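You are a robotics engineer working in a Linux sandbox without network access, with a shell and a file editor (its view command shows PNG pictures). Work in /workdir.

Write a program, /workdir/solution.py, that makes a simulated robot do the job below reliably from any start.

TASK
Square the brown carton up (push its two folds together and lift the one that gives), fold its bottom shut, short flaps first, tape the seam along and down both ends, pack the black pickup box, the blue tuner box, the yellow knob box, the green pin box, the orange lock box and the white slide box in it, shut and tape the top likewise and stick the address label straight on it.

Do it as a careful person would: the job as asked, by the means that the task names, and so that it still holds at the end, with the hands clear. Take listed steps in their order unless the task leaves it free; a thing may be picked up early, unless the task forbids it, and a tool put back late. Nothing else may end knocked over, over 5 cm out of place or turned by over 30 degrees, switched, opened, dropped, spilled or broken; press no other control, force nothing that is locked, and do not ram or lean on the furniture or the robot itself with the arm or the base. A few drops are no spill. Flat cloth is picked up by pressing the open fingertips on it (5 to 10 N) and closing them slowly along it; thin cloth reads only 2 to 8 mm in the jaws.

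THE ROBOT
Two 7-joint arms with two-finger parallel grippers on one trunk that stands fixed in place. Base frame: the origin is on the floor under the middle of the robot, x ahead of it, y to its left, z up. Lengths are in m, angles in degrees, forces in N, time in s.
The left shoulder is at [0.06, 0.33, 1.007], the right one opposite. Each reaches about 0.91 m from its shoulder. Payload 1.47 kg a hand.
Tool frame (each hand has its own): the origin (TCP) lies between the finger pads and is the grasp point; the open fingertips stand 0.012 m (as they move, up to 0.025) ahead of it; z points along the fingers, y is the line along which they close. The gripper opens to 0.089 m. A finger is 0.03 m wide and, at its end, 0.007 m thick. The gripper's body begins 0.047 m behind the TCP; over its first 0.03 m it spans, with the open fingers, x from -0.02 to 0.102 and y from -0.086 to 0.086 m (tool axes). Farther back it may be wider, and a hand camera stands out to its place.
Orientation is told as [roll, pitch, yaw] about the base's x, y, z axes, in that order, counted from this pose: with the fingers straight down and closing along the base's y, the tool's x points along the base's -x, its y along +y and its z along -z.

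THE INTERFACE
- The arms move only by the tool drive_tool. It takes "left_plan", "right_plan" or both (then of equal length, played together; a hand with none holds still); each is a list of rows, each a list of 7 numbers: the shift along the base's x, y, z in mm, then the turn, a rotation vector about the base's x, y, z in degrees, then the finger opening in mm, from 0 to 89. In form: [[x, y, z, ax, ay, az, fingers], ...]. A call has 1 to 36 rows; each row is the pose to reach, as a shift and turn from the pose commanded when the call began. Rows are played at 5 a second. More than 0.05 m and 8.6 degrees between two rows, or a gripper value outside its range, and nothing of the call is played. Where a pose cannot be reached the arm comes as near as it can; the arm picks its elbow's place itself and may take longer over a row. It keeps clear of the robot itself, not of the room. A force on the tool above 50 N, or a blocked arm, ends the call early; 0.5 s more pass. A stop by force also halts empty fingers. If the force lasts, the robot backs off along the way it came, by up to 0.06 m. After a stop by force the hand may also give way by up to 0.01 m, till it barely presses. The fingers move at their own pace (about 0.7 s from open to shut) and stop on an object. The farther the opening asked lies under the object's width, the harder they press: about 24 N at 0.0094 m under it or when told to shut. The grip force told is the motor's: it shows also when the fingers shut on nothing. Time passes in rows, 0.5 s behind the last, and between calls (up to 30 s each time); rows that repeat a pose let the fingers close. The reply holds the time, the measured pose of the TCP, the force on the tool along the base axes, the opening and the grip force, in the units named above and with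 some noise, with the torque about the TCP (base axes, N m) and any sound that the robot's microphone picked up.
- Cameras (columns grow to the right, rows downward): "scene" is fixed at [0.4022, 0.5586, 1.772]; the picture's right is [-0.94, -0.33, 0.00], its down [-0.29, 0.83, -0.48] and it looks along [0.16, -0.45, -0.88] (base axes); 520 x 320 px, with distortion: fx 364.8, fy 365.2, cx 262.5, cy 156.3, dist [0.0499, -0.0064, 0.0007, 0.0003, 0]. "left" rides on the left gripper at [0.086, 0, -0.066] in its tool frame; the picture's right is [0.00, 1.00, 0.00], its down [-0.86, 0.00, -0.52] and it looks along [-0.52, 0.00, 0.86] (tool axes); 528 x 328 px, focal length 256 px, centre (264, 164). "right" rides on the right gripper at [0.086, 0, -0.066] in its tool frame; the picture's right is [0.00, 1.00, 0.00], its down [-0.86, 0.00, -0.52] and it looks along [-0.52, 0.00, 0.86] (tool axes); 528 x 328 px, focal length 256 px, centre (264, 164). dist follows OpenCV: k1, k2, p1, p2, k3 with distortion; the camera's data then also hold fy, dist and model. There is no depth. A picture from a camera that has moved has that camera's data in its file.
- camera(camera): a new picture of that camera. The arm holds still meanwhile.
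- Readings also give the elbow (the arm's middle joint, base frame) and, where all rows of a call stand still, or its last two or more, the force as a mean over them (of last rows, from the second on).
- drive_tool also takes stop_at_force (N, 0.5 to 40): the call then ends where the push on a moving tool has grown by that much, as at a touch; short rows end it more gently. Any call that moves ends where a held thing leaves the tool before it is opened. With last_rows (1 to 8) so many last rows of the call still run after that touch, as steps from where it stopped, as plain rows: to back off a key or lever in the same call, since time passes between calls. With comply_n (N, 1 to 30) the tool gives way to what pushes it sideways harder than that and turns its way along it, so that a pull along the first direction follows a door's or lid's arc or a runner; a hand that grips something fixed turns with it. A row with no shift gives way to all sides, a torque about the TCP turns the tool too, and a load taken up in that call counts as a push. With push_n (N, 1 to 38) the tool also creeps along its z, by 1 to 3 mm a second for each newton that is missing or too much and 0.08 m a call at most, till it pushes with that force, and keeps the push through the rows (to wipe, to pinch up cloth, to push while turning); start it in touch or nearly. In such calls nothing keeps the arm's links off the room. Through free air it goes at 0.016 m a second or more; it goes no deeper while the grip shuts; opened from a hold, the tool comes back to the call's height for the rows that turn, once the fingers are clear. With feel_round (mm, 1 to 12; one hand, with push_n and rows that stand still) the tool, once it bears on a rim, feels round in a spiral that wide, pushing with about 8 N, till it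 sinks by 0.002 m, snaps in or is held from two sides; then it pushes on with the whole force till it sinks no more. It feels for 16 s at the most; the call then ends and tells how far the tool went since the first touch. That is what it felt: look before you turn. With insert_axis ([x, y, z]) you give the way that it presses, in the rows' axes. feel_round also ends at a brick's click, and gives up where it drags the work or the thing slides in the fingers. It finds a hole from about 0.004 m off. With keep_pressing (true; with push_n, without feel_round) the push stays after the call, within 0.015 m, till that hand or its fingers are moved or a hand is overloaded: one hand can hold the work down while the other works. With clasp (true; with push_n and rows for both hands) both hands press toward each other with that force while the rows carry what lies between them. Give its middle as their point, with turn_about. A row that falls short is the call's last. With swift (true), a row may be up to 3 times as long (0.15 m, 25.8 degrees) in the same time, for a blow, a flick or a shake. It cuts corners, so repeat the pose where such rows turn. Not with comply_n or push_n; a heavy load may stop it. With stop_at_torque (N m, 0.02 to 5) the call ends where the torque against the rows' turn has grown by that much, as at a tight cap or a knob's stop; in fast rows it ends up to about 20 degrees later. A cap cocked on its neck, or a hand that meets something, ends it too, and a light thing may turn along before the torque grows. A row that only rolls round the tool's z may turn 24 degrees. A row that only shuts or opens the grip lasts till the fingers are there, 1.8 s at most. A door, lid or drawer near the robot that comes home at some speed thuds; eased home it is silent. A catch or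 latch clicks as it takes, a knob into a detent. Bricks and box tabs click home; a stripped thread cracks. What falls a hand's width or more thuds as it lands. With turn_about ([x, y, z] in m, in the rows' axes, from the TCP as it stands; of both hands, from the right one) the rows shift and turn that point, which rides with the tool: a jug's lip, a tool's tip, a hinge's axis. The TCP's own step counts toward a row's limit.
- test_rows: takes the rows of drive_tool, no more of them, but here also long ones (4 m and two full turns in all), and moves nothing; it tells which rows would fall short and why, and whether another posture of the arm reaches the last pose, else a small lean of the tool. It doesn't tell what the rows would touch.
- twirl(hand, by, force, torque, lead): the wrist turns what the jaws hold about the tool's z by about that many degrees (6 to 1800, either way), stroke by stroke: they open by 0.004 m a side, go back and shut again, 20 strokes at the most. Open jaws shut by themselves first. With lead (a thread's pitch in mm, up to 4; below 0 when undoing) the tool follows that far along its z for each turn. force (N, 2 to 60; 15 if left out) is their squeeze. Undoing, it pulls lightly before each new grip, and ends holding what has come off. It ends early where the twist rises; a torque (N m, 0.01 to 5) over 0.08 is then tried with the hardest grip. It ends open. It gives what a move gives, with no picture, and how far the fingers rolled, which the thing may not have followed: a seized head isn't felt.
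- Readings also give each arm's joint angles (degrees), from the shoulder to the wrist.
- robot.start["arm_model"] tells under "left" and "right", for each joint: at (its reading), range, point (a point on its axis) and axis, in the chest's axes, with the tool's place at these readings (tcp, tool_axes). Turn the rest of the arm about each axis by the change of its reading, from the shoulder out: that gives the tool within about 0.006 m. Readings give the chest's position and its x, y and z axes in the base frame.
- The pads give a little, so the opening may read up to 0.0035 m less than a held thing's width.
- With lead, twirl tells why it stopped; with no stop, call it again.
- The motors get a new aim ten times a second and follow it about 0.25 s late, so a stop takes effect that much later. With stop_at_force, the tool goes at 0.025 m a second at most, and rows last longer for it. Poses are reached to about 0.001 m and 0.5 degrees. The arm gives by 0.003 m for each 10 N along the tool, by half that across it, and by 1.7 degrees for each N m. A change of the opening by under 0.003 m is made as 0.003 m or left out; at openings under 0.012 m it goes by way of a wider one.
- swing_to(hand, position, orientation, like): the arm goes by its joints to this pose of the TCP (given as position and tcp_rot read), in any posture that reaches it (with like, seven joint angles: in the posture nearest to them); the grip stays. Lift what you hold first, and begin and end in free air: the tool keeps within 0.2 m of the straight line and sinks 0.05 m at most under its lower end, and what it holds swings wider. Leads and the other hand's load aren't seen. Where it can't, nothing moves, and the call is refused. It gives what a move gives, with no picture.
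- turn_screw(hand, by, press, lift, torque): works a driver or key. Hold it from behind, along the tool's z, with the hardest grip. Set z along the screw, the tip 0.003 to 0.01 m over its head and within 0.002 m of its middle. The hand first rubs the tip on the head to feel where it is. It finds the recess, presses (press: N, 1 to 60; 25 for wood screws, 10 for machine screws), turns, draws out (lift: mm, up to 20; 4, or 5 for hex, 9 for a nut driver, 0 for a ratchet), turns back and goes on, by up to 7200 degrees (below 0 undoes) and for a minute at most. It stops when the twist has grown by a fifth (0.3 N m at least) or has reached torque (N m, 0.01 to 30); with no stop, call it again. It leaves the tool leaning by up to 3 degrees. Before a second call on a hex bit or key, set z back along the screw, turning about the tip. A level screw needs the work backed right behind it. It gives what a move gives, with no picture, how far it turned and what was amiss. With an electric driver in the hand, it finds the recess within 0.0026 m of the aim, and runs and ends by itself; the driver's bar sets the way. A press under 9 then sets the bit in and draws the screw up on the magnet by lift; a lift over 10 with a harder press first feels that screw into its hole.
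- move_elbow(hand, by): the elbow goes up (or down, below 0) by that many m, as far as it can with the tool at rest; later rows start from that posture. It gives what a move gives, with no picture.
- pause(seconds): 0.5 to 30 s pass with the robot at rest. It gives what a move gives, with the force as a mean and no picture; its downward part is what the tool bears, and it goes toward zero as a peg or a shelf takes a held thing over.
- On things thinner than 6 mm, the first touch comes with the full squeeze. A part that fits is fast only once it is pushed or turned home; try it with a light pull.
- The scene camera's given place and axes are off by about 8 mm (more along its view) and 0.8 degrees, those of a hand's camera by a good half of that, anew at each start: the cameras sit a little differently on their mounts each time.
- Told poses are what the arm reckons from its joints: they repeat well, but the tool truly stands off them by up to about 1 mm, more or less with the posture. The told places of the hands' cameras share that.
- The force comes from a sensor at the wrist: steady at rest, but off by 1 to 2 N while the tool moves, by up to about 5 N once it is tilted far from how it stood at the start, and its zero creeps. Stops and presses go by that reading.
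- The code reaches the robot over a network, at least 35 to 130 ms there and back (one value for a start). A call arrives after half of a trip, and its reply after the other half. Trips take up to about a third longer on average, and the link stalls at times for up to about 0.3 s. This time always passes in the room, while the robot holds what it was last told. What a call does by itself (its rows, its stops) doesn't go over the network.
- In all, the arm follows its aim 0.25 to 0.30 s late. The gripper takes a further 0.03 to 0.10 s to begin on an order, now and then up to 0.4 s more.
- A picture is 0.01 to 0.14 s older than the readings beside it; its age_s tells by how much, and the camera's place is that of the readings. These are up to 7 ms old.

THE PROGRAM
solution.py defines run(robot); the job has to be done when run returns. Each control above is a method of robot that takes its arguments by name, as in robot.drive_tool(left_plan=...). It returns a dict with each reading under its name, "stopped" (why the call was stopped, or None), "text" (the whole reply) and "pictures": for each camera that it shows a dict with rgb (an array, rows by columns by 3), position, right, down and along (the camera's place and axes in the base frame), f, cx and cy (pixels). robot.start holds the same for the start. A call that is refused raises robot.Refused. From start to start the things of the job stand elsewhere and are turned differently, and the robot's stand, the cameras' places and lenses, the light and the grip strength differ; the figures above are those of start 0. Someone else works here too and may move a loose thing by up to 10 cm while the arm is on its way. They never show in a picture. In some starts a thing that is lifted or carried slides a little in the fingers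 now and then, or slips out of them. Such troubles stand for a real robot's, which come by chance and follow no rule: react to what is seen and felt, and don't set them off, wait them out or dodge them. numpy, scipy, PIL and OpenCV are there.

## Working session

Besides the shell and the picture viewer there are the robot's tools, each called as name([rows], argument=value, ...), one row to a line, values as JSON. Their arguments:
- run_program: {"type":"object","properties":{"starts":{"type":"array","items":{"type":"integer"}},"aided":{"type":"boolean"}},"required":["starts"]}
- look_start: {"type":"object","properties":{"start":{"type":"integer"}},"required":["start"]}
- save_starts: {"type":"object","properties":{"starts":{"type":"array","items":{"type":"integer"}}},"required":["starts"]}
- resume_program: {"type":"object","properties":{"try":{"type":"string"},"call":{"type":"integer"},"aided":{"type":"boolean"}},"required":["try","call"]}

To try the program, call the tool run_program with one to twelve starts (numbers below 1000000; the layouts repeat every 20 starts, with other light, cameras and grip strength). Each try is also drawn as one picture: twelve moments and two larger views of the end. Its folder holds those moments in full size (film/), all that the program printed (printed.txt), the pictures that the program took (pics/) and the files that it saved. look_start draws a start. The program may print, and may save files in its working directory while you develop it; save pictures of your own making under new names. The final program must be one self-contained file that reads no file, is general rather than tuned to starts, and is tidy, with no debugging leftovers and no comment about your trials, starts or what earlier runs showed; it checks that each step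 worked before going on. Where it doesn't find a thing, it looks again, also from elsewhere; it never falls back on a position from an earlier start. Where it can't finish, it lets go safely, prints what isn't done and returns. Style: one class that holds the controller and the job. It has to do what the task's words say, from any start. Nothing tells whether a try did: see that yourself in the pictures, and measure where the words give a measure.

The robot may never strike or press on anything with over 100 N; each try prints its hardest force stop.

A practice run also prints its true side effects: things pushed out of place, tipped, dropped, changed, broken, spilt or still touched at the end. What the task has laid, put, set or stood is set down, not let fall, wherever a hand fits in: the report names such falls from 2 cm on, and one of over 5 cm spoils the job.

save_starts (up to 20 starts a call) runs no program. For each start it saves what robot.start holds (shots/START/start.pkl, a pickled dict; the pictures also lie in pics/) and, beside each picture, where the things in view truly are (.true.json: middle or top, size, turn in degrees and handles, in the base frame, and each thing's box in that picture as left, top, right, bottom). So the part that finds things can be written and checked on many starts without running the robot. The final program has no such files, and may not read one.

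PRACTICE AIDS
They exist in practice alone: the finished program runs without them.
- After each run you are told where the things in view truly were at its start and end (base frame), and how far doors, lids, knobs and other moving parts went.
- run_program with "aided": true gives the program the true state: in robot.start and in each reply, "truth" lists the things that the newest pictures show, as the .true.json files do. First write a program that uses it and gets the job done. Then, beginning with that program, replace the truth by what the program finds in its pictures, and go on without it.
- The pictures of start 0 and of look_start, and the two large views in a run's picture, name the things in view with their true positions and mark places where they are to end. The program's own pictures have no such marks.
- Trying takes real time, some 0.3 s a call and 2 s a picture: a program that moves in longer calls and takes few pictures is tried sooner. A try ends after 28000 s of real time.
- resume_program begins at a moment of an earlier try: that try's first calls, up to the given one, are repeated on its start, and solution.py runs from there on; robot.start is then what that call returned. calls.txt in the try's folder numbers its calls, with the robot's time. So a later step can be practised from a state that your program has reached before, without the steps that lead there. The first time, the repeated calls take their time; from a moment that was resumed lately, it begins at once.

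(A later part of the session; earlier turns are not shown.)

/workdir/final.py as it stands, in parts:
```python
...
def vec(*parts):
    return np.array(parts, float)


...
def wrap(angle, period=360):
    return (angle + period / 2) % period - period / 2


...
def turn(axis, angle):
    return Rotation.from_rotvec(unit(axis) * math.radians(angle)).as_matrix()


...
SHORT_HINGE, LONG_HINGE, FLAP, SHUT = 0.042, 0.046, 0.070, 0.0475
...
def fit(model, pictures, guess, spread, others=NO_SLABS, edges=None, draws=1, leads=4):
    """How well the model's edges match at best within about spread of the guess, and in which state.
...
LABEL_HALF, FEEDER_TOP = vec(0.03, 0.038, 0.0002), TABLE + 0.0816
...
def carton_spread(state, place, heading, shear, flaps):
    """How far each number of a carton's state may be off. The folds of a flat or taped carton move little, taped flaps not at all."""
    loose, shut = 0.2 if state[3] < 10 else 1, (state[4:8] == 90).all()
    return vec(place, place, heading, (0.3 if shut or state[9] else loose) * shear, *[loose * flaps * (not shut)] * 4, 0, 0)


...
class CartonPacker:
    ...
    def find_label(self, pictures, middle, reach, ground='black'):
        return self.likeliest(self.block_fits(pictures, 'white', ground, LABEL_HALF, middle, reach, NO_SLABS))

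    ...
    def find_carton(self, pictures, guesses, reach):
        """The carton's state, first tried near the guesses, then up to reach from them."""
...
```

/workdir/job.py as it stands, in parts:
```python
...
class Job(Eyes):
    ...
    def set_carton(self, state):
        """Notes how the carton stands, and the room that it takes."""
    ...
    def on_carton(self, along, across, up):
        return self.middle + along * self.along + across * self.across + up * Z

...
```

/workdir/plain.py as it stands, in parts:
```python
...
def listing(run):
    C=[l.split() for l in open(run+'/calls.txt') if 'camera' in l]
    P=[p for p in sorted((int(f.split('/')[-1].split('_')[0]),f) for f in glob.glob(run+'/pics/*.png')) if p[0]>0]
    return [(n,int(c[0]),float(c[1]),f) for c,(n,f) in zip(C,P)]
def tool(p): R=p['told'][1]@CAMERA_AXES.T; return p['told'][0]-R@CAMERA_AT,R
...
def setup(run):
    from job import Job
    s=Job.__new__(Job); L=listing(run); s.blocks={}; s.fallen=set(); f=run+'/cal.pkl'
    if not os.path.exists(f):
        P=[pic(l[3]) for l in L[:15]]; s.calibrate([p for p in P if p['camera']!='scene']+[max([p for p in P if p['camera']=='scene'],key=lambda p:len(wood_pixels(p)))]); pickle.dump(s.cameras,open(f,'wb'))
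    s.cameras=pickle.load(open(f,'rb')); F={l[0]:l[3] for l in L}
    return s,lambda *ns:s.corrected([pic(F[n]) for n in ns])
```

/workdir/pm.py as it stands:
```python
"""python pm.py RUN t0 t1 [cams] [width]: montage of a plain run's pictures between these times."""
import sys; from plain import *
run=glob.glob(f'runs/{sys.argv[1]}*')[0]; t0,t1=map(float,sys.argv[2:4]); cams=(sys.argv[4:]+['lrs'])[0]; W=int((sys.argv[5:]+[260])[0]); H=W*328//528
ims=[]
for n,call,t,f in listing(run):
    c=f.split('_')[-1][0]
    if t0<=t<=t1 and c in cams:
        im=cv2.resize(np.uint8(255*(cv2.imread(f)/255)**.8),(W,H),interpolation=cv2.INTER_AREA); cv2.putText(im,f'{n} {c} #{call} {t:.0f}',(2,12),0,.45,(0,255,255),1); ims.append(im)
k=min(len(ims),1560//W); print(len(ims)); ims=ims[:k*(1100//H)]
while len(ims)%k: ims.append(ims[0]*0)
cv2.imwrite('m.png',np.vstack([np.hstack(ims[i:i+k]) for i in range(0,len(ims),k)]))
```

```bash
cd /workdir; ls runs/099_start76 runs/099_start76/film; grep -n camera runs/099_start76/calls.txt | sed -n 1,5p; cat dev.py | head -60
```

```text
runs/099_start76:
cal.pkl
calls.txt
film
film.png
pics
printed.txt
solution.py

runs/099_start76/film:
00_0s.png
01_520s.png
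02_1206s.png
03_1636s.png
04_1880s.png
05_2008s.png
06_2121s.png
07_2187s.png
08_2295s.png
09_2372s.png
10_2448s.png
11_2510s.png
16:16 23.8 s camera
17:17 23.9 s camera
18:18 24.1 s camera
27:27 35.9 s camera
28:28 36.1 s camera
from core import *
class Dev:
    def shot(s,*cams):
        T={}
        for c in cams or ('scene',):
            r=s.robot.camera(camera=c); T.update({t['name']:t for t in r.get('truth',[])})
        s.truth=T; return T
    def tell(s,tag='',*cams):
        T=s.shot(*cams); c=T.get('brown carton',{}); short=lambda n:''.join(w[0] for w in n.split()[2:])
        print(f"<{tag}> carton {c.get('centre')} yaw {c.get('yaw')} tilt {c.get('tilt')} |",' '.join(f"{short(n)}={t['now']:.0f}" for n,t in T.items() if 'now' in t)); return T
    def brief(s,tag='',hands=HANDS):
        r=s.reply
        print(f"[{tag}] t={r['clock']}",*[f"{h[0]}: p={r[h+'_position']} F={r[h+'_ft_force']} w={r[h+'_grip_width']}" for h in hands],*[l for l in r['text'].split('\n') if not l.startswith(('left_','right_','chest','clock')) and 'allow a turn' not in l])
    def explain(s,paths,start,touched=()):
        out=[]
        for h,p in paths.items():
            poses=[p[0]]+[between(a,b,k) for a,b in zip(p,p[1:]) for k in (.5,1)]
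            run,short=follow(h,start[h][None],poses); run=run[:,0]
            shapes=np.array([s.body(h,r[None],p[2])[0] for r,p in zip(run,poses)])
            gaps={n:block_gap(shapes[:2*touched.get(n,99),4:],b) for n,b in s.blocks.items() if touched.get(n,99)}; gaps['table']=(shapes[:,8:-2,2]-shapes[:,8:-2,3]).min(-1)-TABLE
            column=np.array([(*(SHOULDER[o]-Z*d),0.055) for o in HANDS for d in (0,.1,.2)]); gaps['column']=ball_gap(shapes[:,10:],column)-0.02
            n=min(gaps,key=lambda n:gaps[n].min()); st=strain(h,run); k=st.argmax()
            out.append(f"{h[0]}: strain {st[k]:.1f}@{k/2}/{len(p)} q={run[k].round().astype(int).tolist()} short {1000*short[0]:.0f} {n} {1000*gaps[n].min():.0f}@{gaps[n].argmin()/2}")
        return ' | '.join(out)
    def gap(s):
        a,b=s.body('left')[0],s.body('right')[0]; d=np.linalg.norm(a[:,None,:3]-b[None,:,:3],axis=-1)-a[:,None,3]-b[None,:,3]
        i,j=np.unravel_index(d.argmin(),d.shape); return f"q {s.joints('left').round().tolist()} {s.joints('right').round().tolist()} gap {1000*d.min():.0f} balls {i},{j}"
    def play(s,*a,**k):
        try: return Core.play(s,*a,**k)
        except RuntimeError as e: print('   !!',e,s.gap()); raise
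        finally:
            odd=[l for l in s.reply['text'].split('\n') if l and not l.startswith(('left_','right_','chest','clock','heard: rip','stops so far')) and 'allow a turn' not in l and 'as much as was asked' not in l]
            if odd: print('   text:',odd)
    loud=7; quiet=False
    def choose(s,path,options,**touched):
        import inspect
        r=Core.choose(s,path,options,**touched)
        who=[f.function for f in inspect.stack(0)[1:7] if f.function not in('enter','choose','approach')][0]
        if inspect.stack(0)[1].function!='enter' and inspect.stack(0)[2].function!='enter': return r
        if not s.quiet or r[0]>s.loud: print(f"   {who}: {r[1] and [tuple(np.round(v,3).tolist()) if np.ndim(v) else v for v in r[1].values()]} cost {r[0]:.1f} {getattr(s,'note','')}")
        if r[0]>s.loud and r[2]: print('      ',s.explain({h:path(h,o) for h,o in r[1].items()},r[2],touched))
        return r
import json,glob
def layout(n):
    T={}
    for f in sorted(glob.glob(f'/workdir/shots/{n}/**/*.true.json',recursive=True)):
        d=json.load(open(f)); d=d if isinstance(d,list) else d.get('things',d)
        T.update({t['name']:t for t in d})
    return T

import pickle
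from scipy.optimize import least_squares
from eyes import *
BOXNAMES={'black':'black pickup box','blue':'blue tuner box','yellow':'yellow knob box','green':'green pin box','orange':'orange lock box','white':'white slide box'}
class Aided:
    """Truth in place of vision; dumps pictures with truth."""
    dump=0; known={}
    def pictures(s,*cams):
        arms=np.vstack([s.body(h)[0] for h in HANDS]); out=[]
        for c in cams:
```

```bash
cd /workdir; python - <<'E'
from plain import *
L=listing('runs/099_start76')
print(' '.join(f"{n}{f.split('_')[-1][0]}:{t:.0f}" for n,c,t,f in L if 150<t<900))
E
```

```text
120l:167 121r:168 122s:168 132l:183 133r:184 134s:184 156l:226 157r:227 158s:227 170l:245 171r:246 172s:246 183l:273 184r:273 185s:273 196l:288 197r:288 198s:289 219l:324 220r:324 221s:324 224r:329 225s:330 238l:348 239r:348 240s:349 245r:357 251r:369 253r:371 254r:372 256r:374 270l:397 271r:397 272s:397 281r:416 282s:416 288r:425 289s:425 300l:441 301r:441 302s:441 309l:450 310r:450 311s:451 320l:463 321r:463 322s:463 334l:480 335r:480 336s:480 342l:488 343r:488 344s:488 365r:555 366s:555 372r:565 373s:565 385l:584 386r:585 387s:585 396l:597 397r:597 398s:597 406l:608 407r:609 408s:609 420l:626 421r:626 422s:626 431l:639 432r:639 433s:640 449r:698 450s:698 463r:723 464s:723 468r:729 469s:729 478l:742 479r:742 480s:743 485r:751 490r:762 509r:789 511r:792 513r:800 526r:824 527s:824 532l:831 533r:832 534s:832 544l:847 545r:848 546s:848 558l:878 559r:878 560s:878 569l:894 570r:894 571s:894
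```

```bash
cd /workdir; python pm.py 099_start76 320 645 rs 300
```

```text
41
```

View /workdir/m.png

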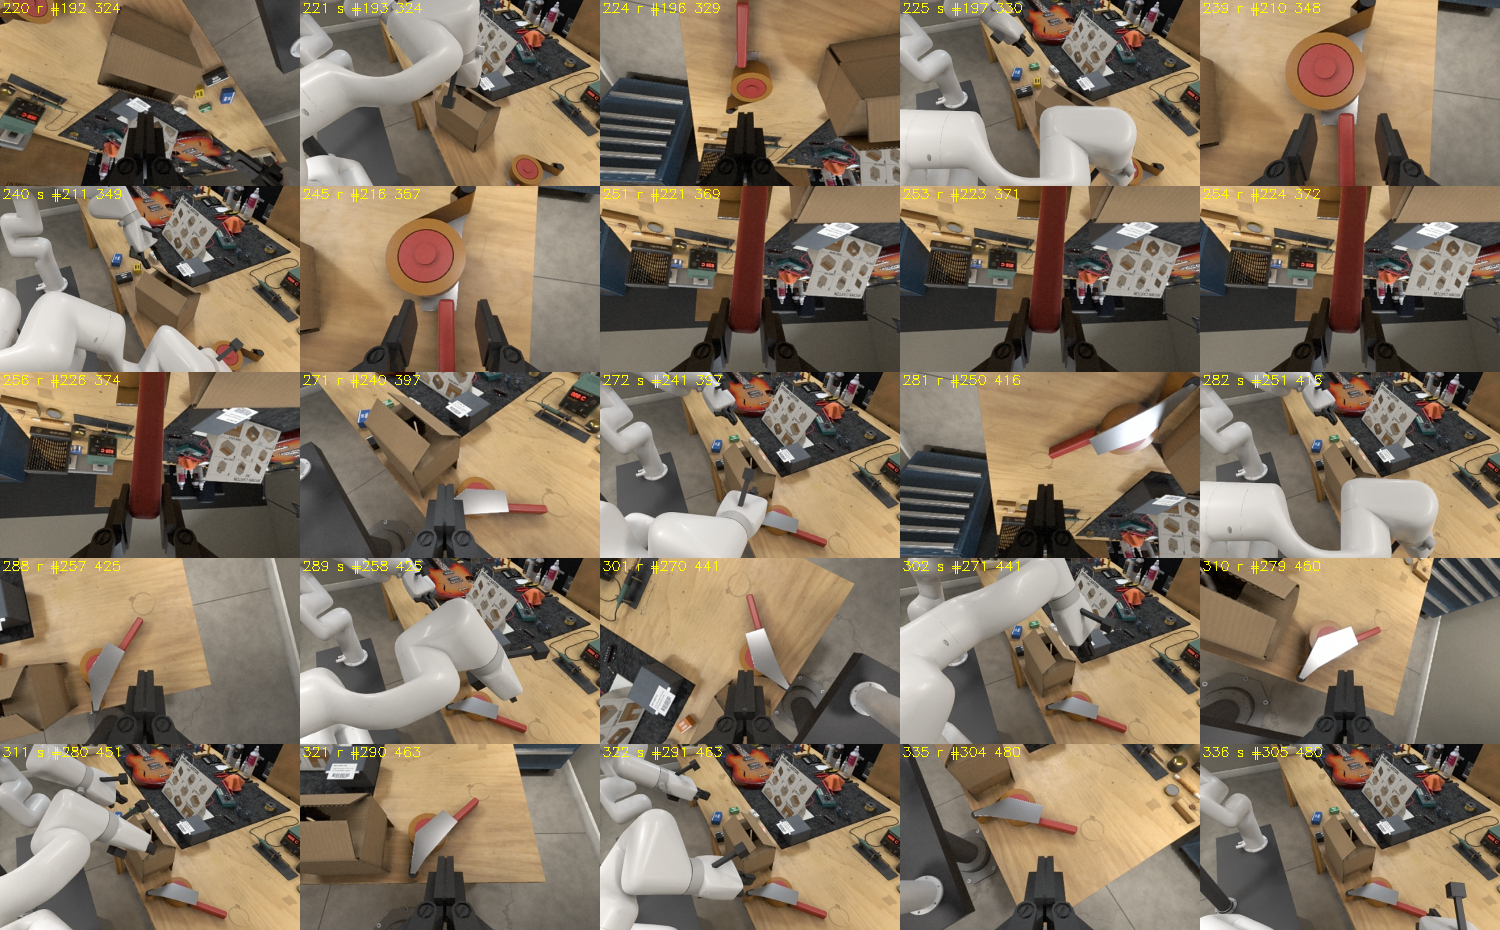

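```bash
cd /workdir; python - <<'E'
from plain import *
L=listing('runs/099_start68')
print(' '.join(f"{n}{f.split('_')[-1][0]}:{t:.0f}" for n,c,t,f in L[-32:]))
E
tail -5 runs/099_start68/calls.txt; T=$(tail -1 runs/099_start68/calls.txt | awk '{print int($2)}'); python pm.py 099_start68 $((T-260)) $T lrs 380
```

```text
1076s:1673 1087l:1690 1088r:1690 1089s:1690 1096r:1700 1101r:1712 1118r:1738 1120r:1740 1122r:1745 1134r:1768 1135s:1768 1143l:1781 1144r:1781 1145s:1781 1150l:1792 1151r:1792 1152s:1792 1176l:1830 1177r:1830 1178s:1830 1196l:1860 1197r:1860 1198s:1860 1202l:1864 1203r:1865 1204s:1865 1269l:1953 1270r:1954 1271s:1954 1275l:1958 1276r:1958 1277s:1958
1241 1967.7 s swing_to
1242 1969.0 s swing_to
1243 1970.5 s swing_to
1244 1972.0 s swing_to
1245 1973.5 s swing_to
26
```

View /workdir/m.png

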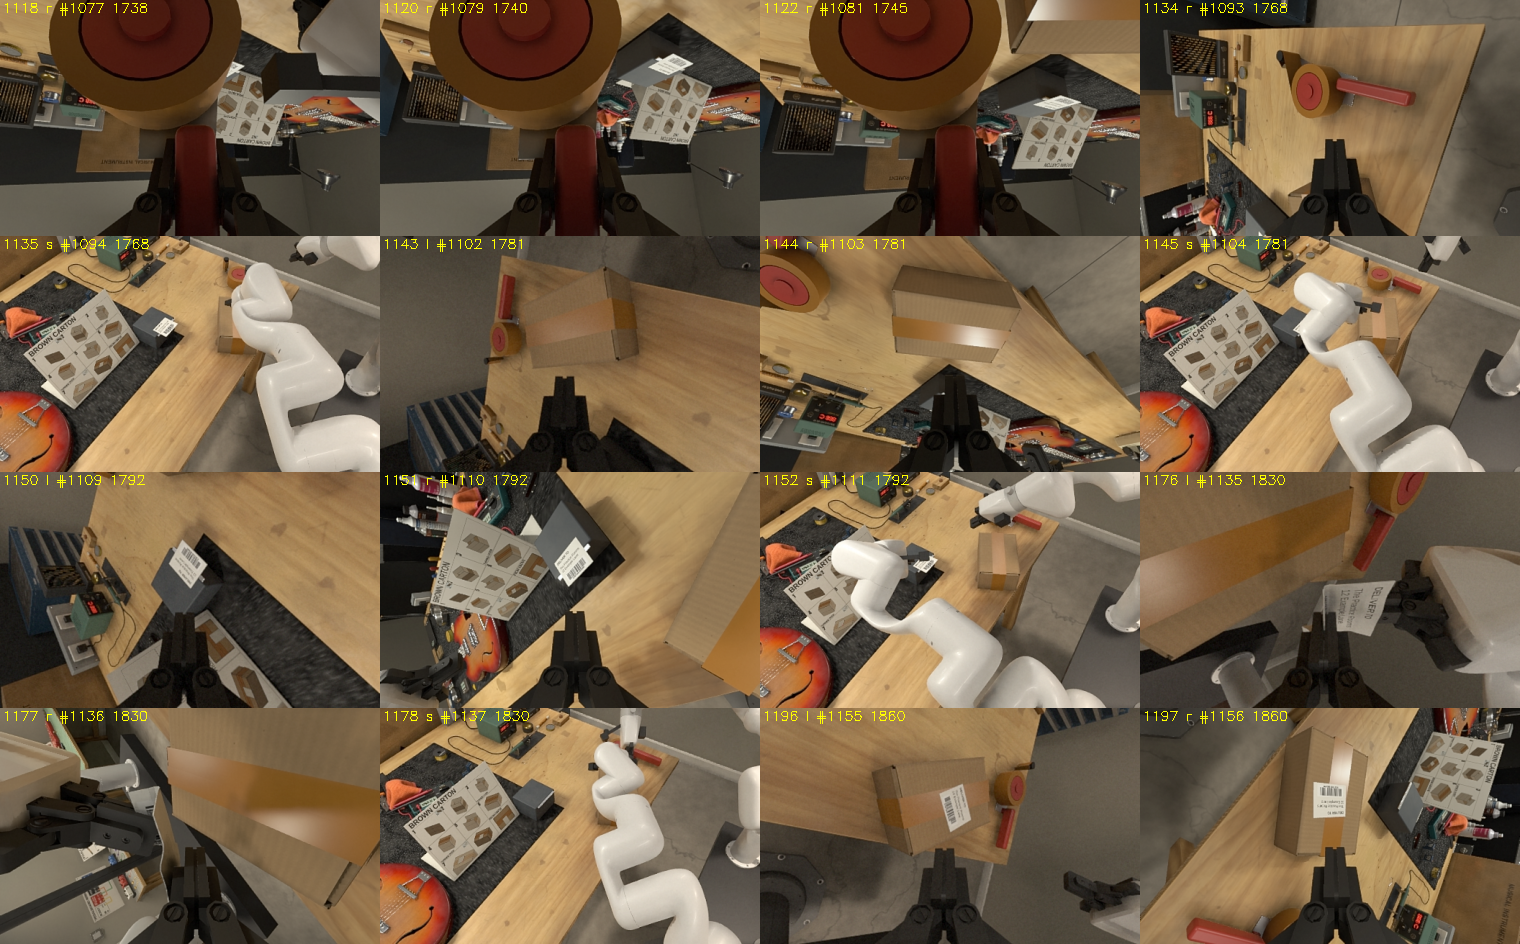

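```bash
cd /workdir; cat t44.py; cat > t45.py <<'E'
from plain import *
from job import *
s,get=setup('runs/099_start68'); k=vec(1000,1000,1,1,1,1,1,1,1,1)
g=vec(.45,-.3,-65,90,90,90,90,90,0,1)
for ns in ((1087,1088,1089),(1143,1144,1145),(1176,1177,1178),(1196,1197,1198),(1269,1270,1271)):
    P=get(*ns); r=s.find_carton(P,[g],.2); print(ns,(r*k).round(1),np.round(s.scores,2)); g=r
    if ns[0]==1176: print([ (tool(p)[0].round(4),Rotation.from_matrix(tool(p)[1]).as_euler('ZYX',degrees=True).round(1)) for p in P[:2]])
s.set_carton(g); del s.blocks['carton']
for ns in ((1202,1203,1204),(1275,1276,1277)):
    top=s.on_carton(0,0,SHUT+.001); r=s.find_label(get(*ns),top,(.11,.11),'wood'); print(((r[0]-top)@turn(Z,s.heading)*1000).round(),wrap(r[1]-s.heading,180),s.scores)
r=s.find_label(get(1150,1151,1152),vec(.7,-.05,FEEDER_TOP),(.22,.3)); print(r,s.scores)
E
python t45.py; sed -n 1108,1160p runs/099_start68/calls.txt | awk '{printf "%s:%s:%s ", $1,$2,substr($4,1,5)}'
```

```text
from plain import *
s,get=setup('runs/099_start76')
print(s.cameras)
st=vec(.47,-.146,-68,90,0,0,-46,-46,0,1)
for ns in ((750,751),(777,),(787,788),(835,),(862,),(891,),(910,911),(933,934),(962,),(991,),(1025,),(1026,),(1057,1058),(1065,1066),(1076,1077),(1100,1101)):
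    P=get(*ns); g=st.copy()
    if ns[0]>1050: g[:2]=.41,-.02
    if ns[0]>1070: g[:2]=.38,.05
    m,r=fit(carton_slabs,P,g,vec(.06,.06,12,3,8,8,8,8,0,0),draws=8,leads=8)
    tips=[(tool(p)[0]+.024*tool(p)[1][:,2]-at_height(r,TABLE))@turn(Z,r[2])*1000 for p in P]
    print(ns,round(m,2),(r*[1000,1000,1,1,1,1,1,1,1,1]).round(),'tips',*np.round(tips))
(1087, 1088, 1089) [ 563.2 -193.7  -60.4   87.5   90.    90.    90.    90.     0.     1. ] [ 0.34 14.    0.1   0.34]
(1143, 1144, 1145) [ 563.4 -195.5  -59.9   89.5   90.    90.    90.    90.     0.     1. ] [ 0.37 14.    0.37  0.36]
1108:1791.6:drive 1109:1791.7:camer 1110:1791.8:camer 1111:1791.9:camer 1112:1794.2:swing 1113:1795.7:swing 1114:1797.2:swing 1115:1798.7:swing 1116:1800.2:swing 1117:1801.6:swing 1118:1803.1:swing 1119:1804.5:drive 1120:1806.8:drive 1121:1808.0:drive 1122:1810.0:drive 1123:1811.3:drive 1124:1812.5:drive 1125:1814.3:drive 1126:1816.0:drive 1127:1818.1:swing 1128:1819.6:swing 1129:1821.1:swing 1130:1823.5:swing 1131:1824.8:swing 1132:1826.4:swing 1133:1827.9:swing 1134:1829.4:drive 1135:1829.5:camer 1136:1829.6:camer 1137:1829.7:camer 1138:1832.2:drive 1139:1834.6:drive 1140:1836.6:drive 1141:1838.2:drive 1142:1839.3:drive 1143:1841.9:pause 1144:1843.5:drive 1145:1846.1:drive 1146:1847.3:drive 1147:1850.0:drive 1148:1851.3:swing 1149:1852.7:swing 1150:1854.2:swing 1151:1855.6:swing 1152:1857.1:swing 1153:1858.5:swing 1154:1860.0:drive 1155:1860.1:camer 1156:1860.2:camer 1157:1860.3:camer 1158:1861.9:swing 1159:1862.8:swing 1160:1864.3:drive Traceback (most recent call last):
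  File "/workdir/t45.py", line 6, in <module>
    P=get(*ns); r=s.find_carton(P,[g],.2); print(ns,(r*k).round(1),np.round(s.scores,2)); g=r
                                                     ~^~
TypeError: unsupported operand type(s) for *: 'NoneType' and 'float'
```

```bash
cd /workdir; cat vd.py | head -50; cat > t45.py <<'E'
from plain import *
from job import *
s,get=setup('runs/099_start68'); k=vec(1000,1000,1,1,1,1,1,1,1,1)
g=vec(.563,-.195,-60,90,90,90,90,90,0,1)
for ns in ((1143,1144,1145),(1176,1177,1178),(1196,1197,1198),(1269,1270,1271)):
    P=get(*ns); m,r=fit(carton_slabs,P,g,carton_spread(g,.03,10,15,30),draws=4,leads=6); print(ns,(r*k).round(1),round(m,2))
    if ns[0]==1176: print([ (tool(p)[0].round(4),Rotation.from_matrix(tool(p)[1]).as_euler('ZYX',degrees=True).round(1)) for p in P[:2]])
s.set_carton(r); del s.blocks['carton']
for ns in ((1202,1203,1204),(1275,1276,1277)):
    top=s.on_carton(0,0,SHUT+.001); r=s.find_label(get(*ns),top,(.11,.11),'wood'); print(((r[0]-top)@turn(Z,s.heading)*1000).round(),wrap(r[1]-s.heading,180),s.scores)
r=s.find_label(get(1150,1151,1152),vec(.7,-.05,FEEDER_TOP),(.22,.3)); print(r,s.scores)
E
python t45.py; python - <<'E'
import cv2,numpy as np,glob
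f=lambda n:cv2.imread(glob.glob(f'/workdir/runs/099_start68/pics/{n}_*.png')[0])
im=np.vstack([np.hstack([f(1176),f(1177)]),np.hstack([f(1275),f(1276)])]); cv2.imwrite('/workdir/m.png',cv2.resize(im,None,fx=1.4,fy=1.4))
E
```

```text
import pickle,glob,cv2,numpy as np
from mont import mont
def load(f):
    d=pickle.load(open(f,'rb'))
    for p in d['pictures']: p['rgb']=cv2.imdecode(p['png'],1)
    return d
def bgr(p): return np.ascontiguousarray(p['rgb'][:,:,::-1])
import os,sight
from sight import *
def cal(run):
    f=f'{run}/cal.pkl'
    if not os.path.exists(f): 
        P=[develop(p,p['camera'],p['arms']) for p in load(f'{run}/look001.pkl')['pictures']]
        for p in P: p['wood']=wood_colour([q for q in P if q['camera']==p['camera']])
        E=mount_errors(P)
        pickle.dump({c:(E[c],wood_colour([p for p in P if p['camera']==c])) for c in E},open(f,'wb'))
    return pickle.load(open(f,'rb'))
def look(f):
    d=load(f); E=cal(os.path.dirname(f)); P=[develop(p,p['camera'],p['arms']) for p in d['pictures']]
    for p,q in zip(P,d['pictures']): mount(p,E[p['camera']][0]); p['wood']=E[p['camera']][1]; p['truth']=q.get('truth')
    return P,d['infos']
def overlay(p,slabs,scale=2,crop=True,edges=None,im=None):
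    c,a,h=slabs; c,a=c[0],a[0]; k,pl,pc=edges or slab_edges(h,.004); pts=c[k]+np.einsum('mij,mj->mi',a[k],pl); seen=in_view(p,pts[None],(c,a,h))[0]
    im=cv2.resize(np.uint8(255*(bgr(p)/255)**.7) if im is None else im,None,fx=scale,fy=scale,interpolation=cv2.INTER_CUBIC); u=(project(p,pts)+.5)*scale-.5
    for x,y in u[seen].round().astype(int): im[y,x]=(255,255,0)
    if crop:
        x0,y0=np.clip(u.min(0)-20,0,None).astype(int); x1,y1=np.clip(u.max(0)+20,30,None).astype(int); im=im[y0:y1,x0:x1]
    return im if im.size else np.zeros((8,8,3),np.uint8)
def dump(f):
    """Pictures and infos of a shadow dump, and an Eyes in the state it had."""
    from job import Job
    d=load(f); s=Job.__new__(Job); s.cameras=d['cameras']
    P=s.corrected([develop(p,p['camera'],p['arms']) for p in d['pictures']])
    for p,q in zip(P,d['pictures']): p['truth']=q['truth']
    return P,d['infos'],s
def restore(s,i):
    s.blocks=dict(i['blocks']); s.panels=i['panels']; s.state=i['state']; s.fallen=set(); return s
def crop(p,point,r=.06,size=120,mask=None):
    u=project(p,point); k=p['f']*r/np.linalg.norm(point-p['place']); M=np.float32([[size/2/k,0,size/2-u[0]*size/2/k],[0,size/2/k,size/2-u[1]*size/2/k]])
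    im=bgr(p).copy()
    if mask is not None: im[mask>0]=(255,0,255)
    im[~p['clear']]//=2
    return cv2.warpAffine(im,M,(size,size),flags=cv2.INTER_CUBIC)
(1143, 1144, 1145) [ 563.3 -195.5  -59.9   89.5   90.    90.    90.    90.     0.     1. ] 0.37
(1176, 1177, 1178) [ 563.5 -198.5  -61.2   88.2   90.    90.    90.    90.     0.     1. ] 0.22
[(array([ 0.5495, -0.188 ,  1.0483]), array([ 18.6,  14.1, 138.8])), (array([ 0.5649, -0.2558,  1.0381]), array([  30.3,    0. , -130.1]))]
(1196, 1197, 1198) [ 563.  -195.8  -60.1   89.7   90.    90.    90.    90.     0.     1. ] 0.4
(1269, 1270, 1271) [ 563.2 -195.4  -60.    89.8   90.    90.    90.    90.     0.     1. ] 0.41
[  6. -16.   0.] 8.262629234075021 (np.float32(0.7993783), np.float64(0.679152888138809))
[  6. -16.   0.] 8.060575459875949 (np.float32(0.78066546), np.float64(0.6921187275745482))
(array([ 0.770247  , -0.01006469,  0.9316    ]), np.float64(-0.7069481643543014), array([0.03  , 0.038 , 0.0002])) (np.float32(0.8151678), np.float64(0.6411536214890988))
```

View /workdir/m.png

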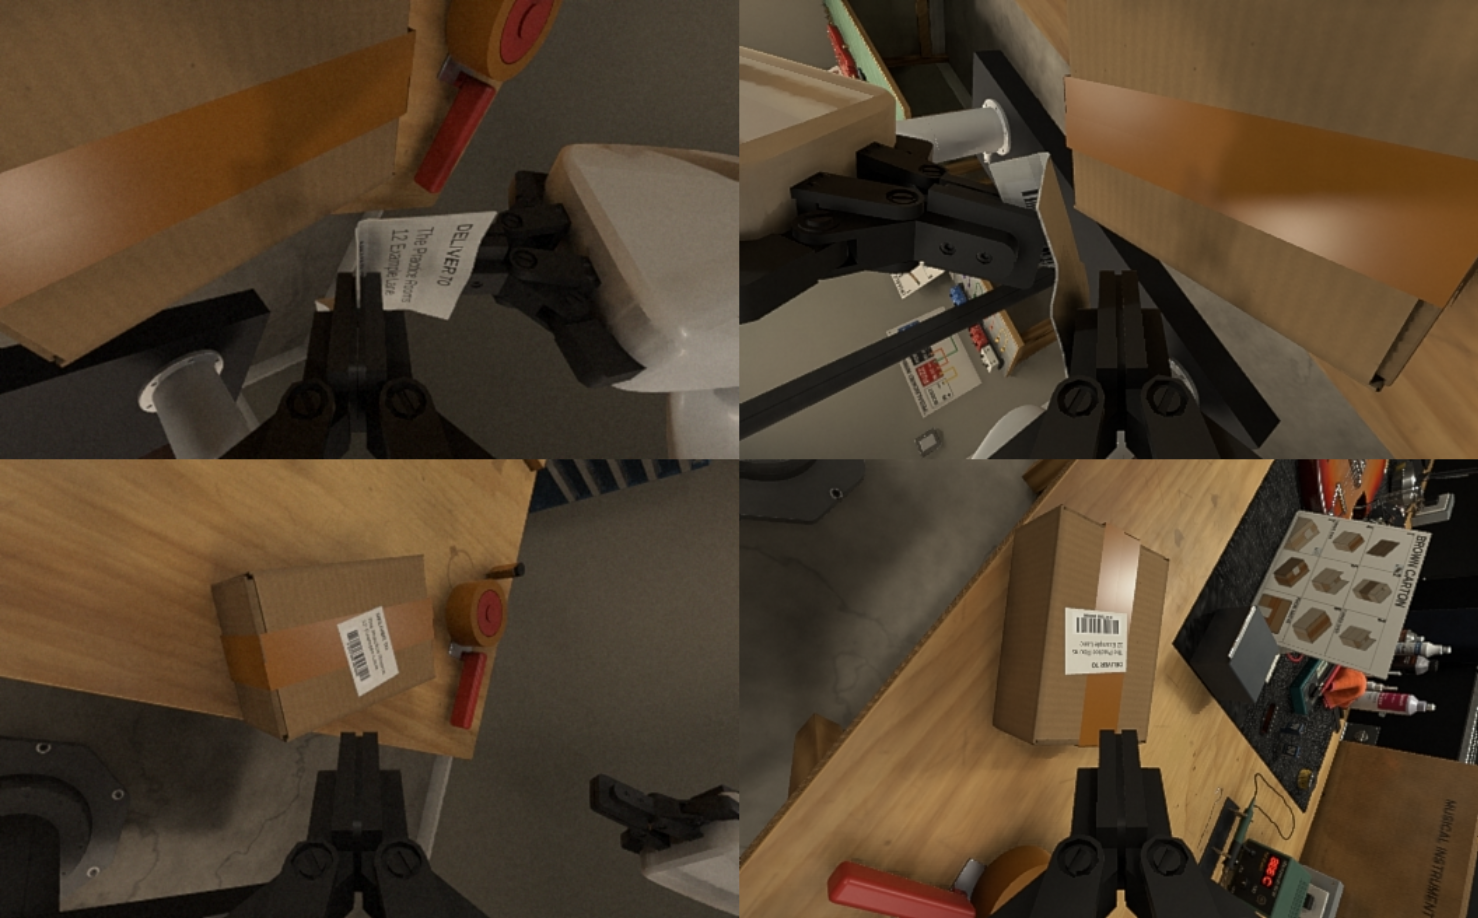

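```bash
cd /workdir; python - <<'E'
from plain import *
ims=[]
for st in (68,70,72,74,77,78,79,60,64):
    L=listing(f'runs/099_start{st}')
    # approach pictures: the l,r,s triple before the last four triples
    tr=L[-15:-12]
    for n,c,t,f in tr[:2]:
        im=cv2.imread(f); im=np.uint8(255*(im/255)**.7)[100:328,120:440]; cv2.putText(im,f'{st} {n} {f.split("_")[-1][0]}',(2,14),0,.5,(0,255,255),1); ims.append(im)
while len(ims)%4: ims.append(ims[0]*0)
cv2.imwrite('m.png',np.vstack([np.hstack(ims[i:i+4]) for i in range(0,len(ims),4)]))
E
```

```text
(no output)
```

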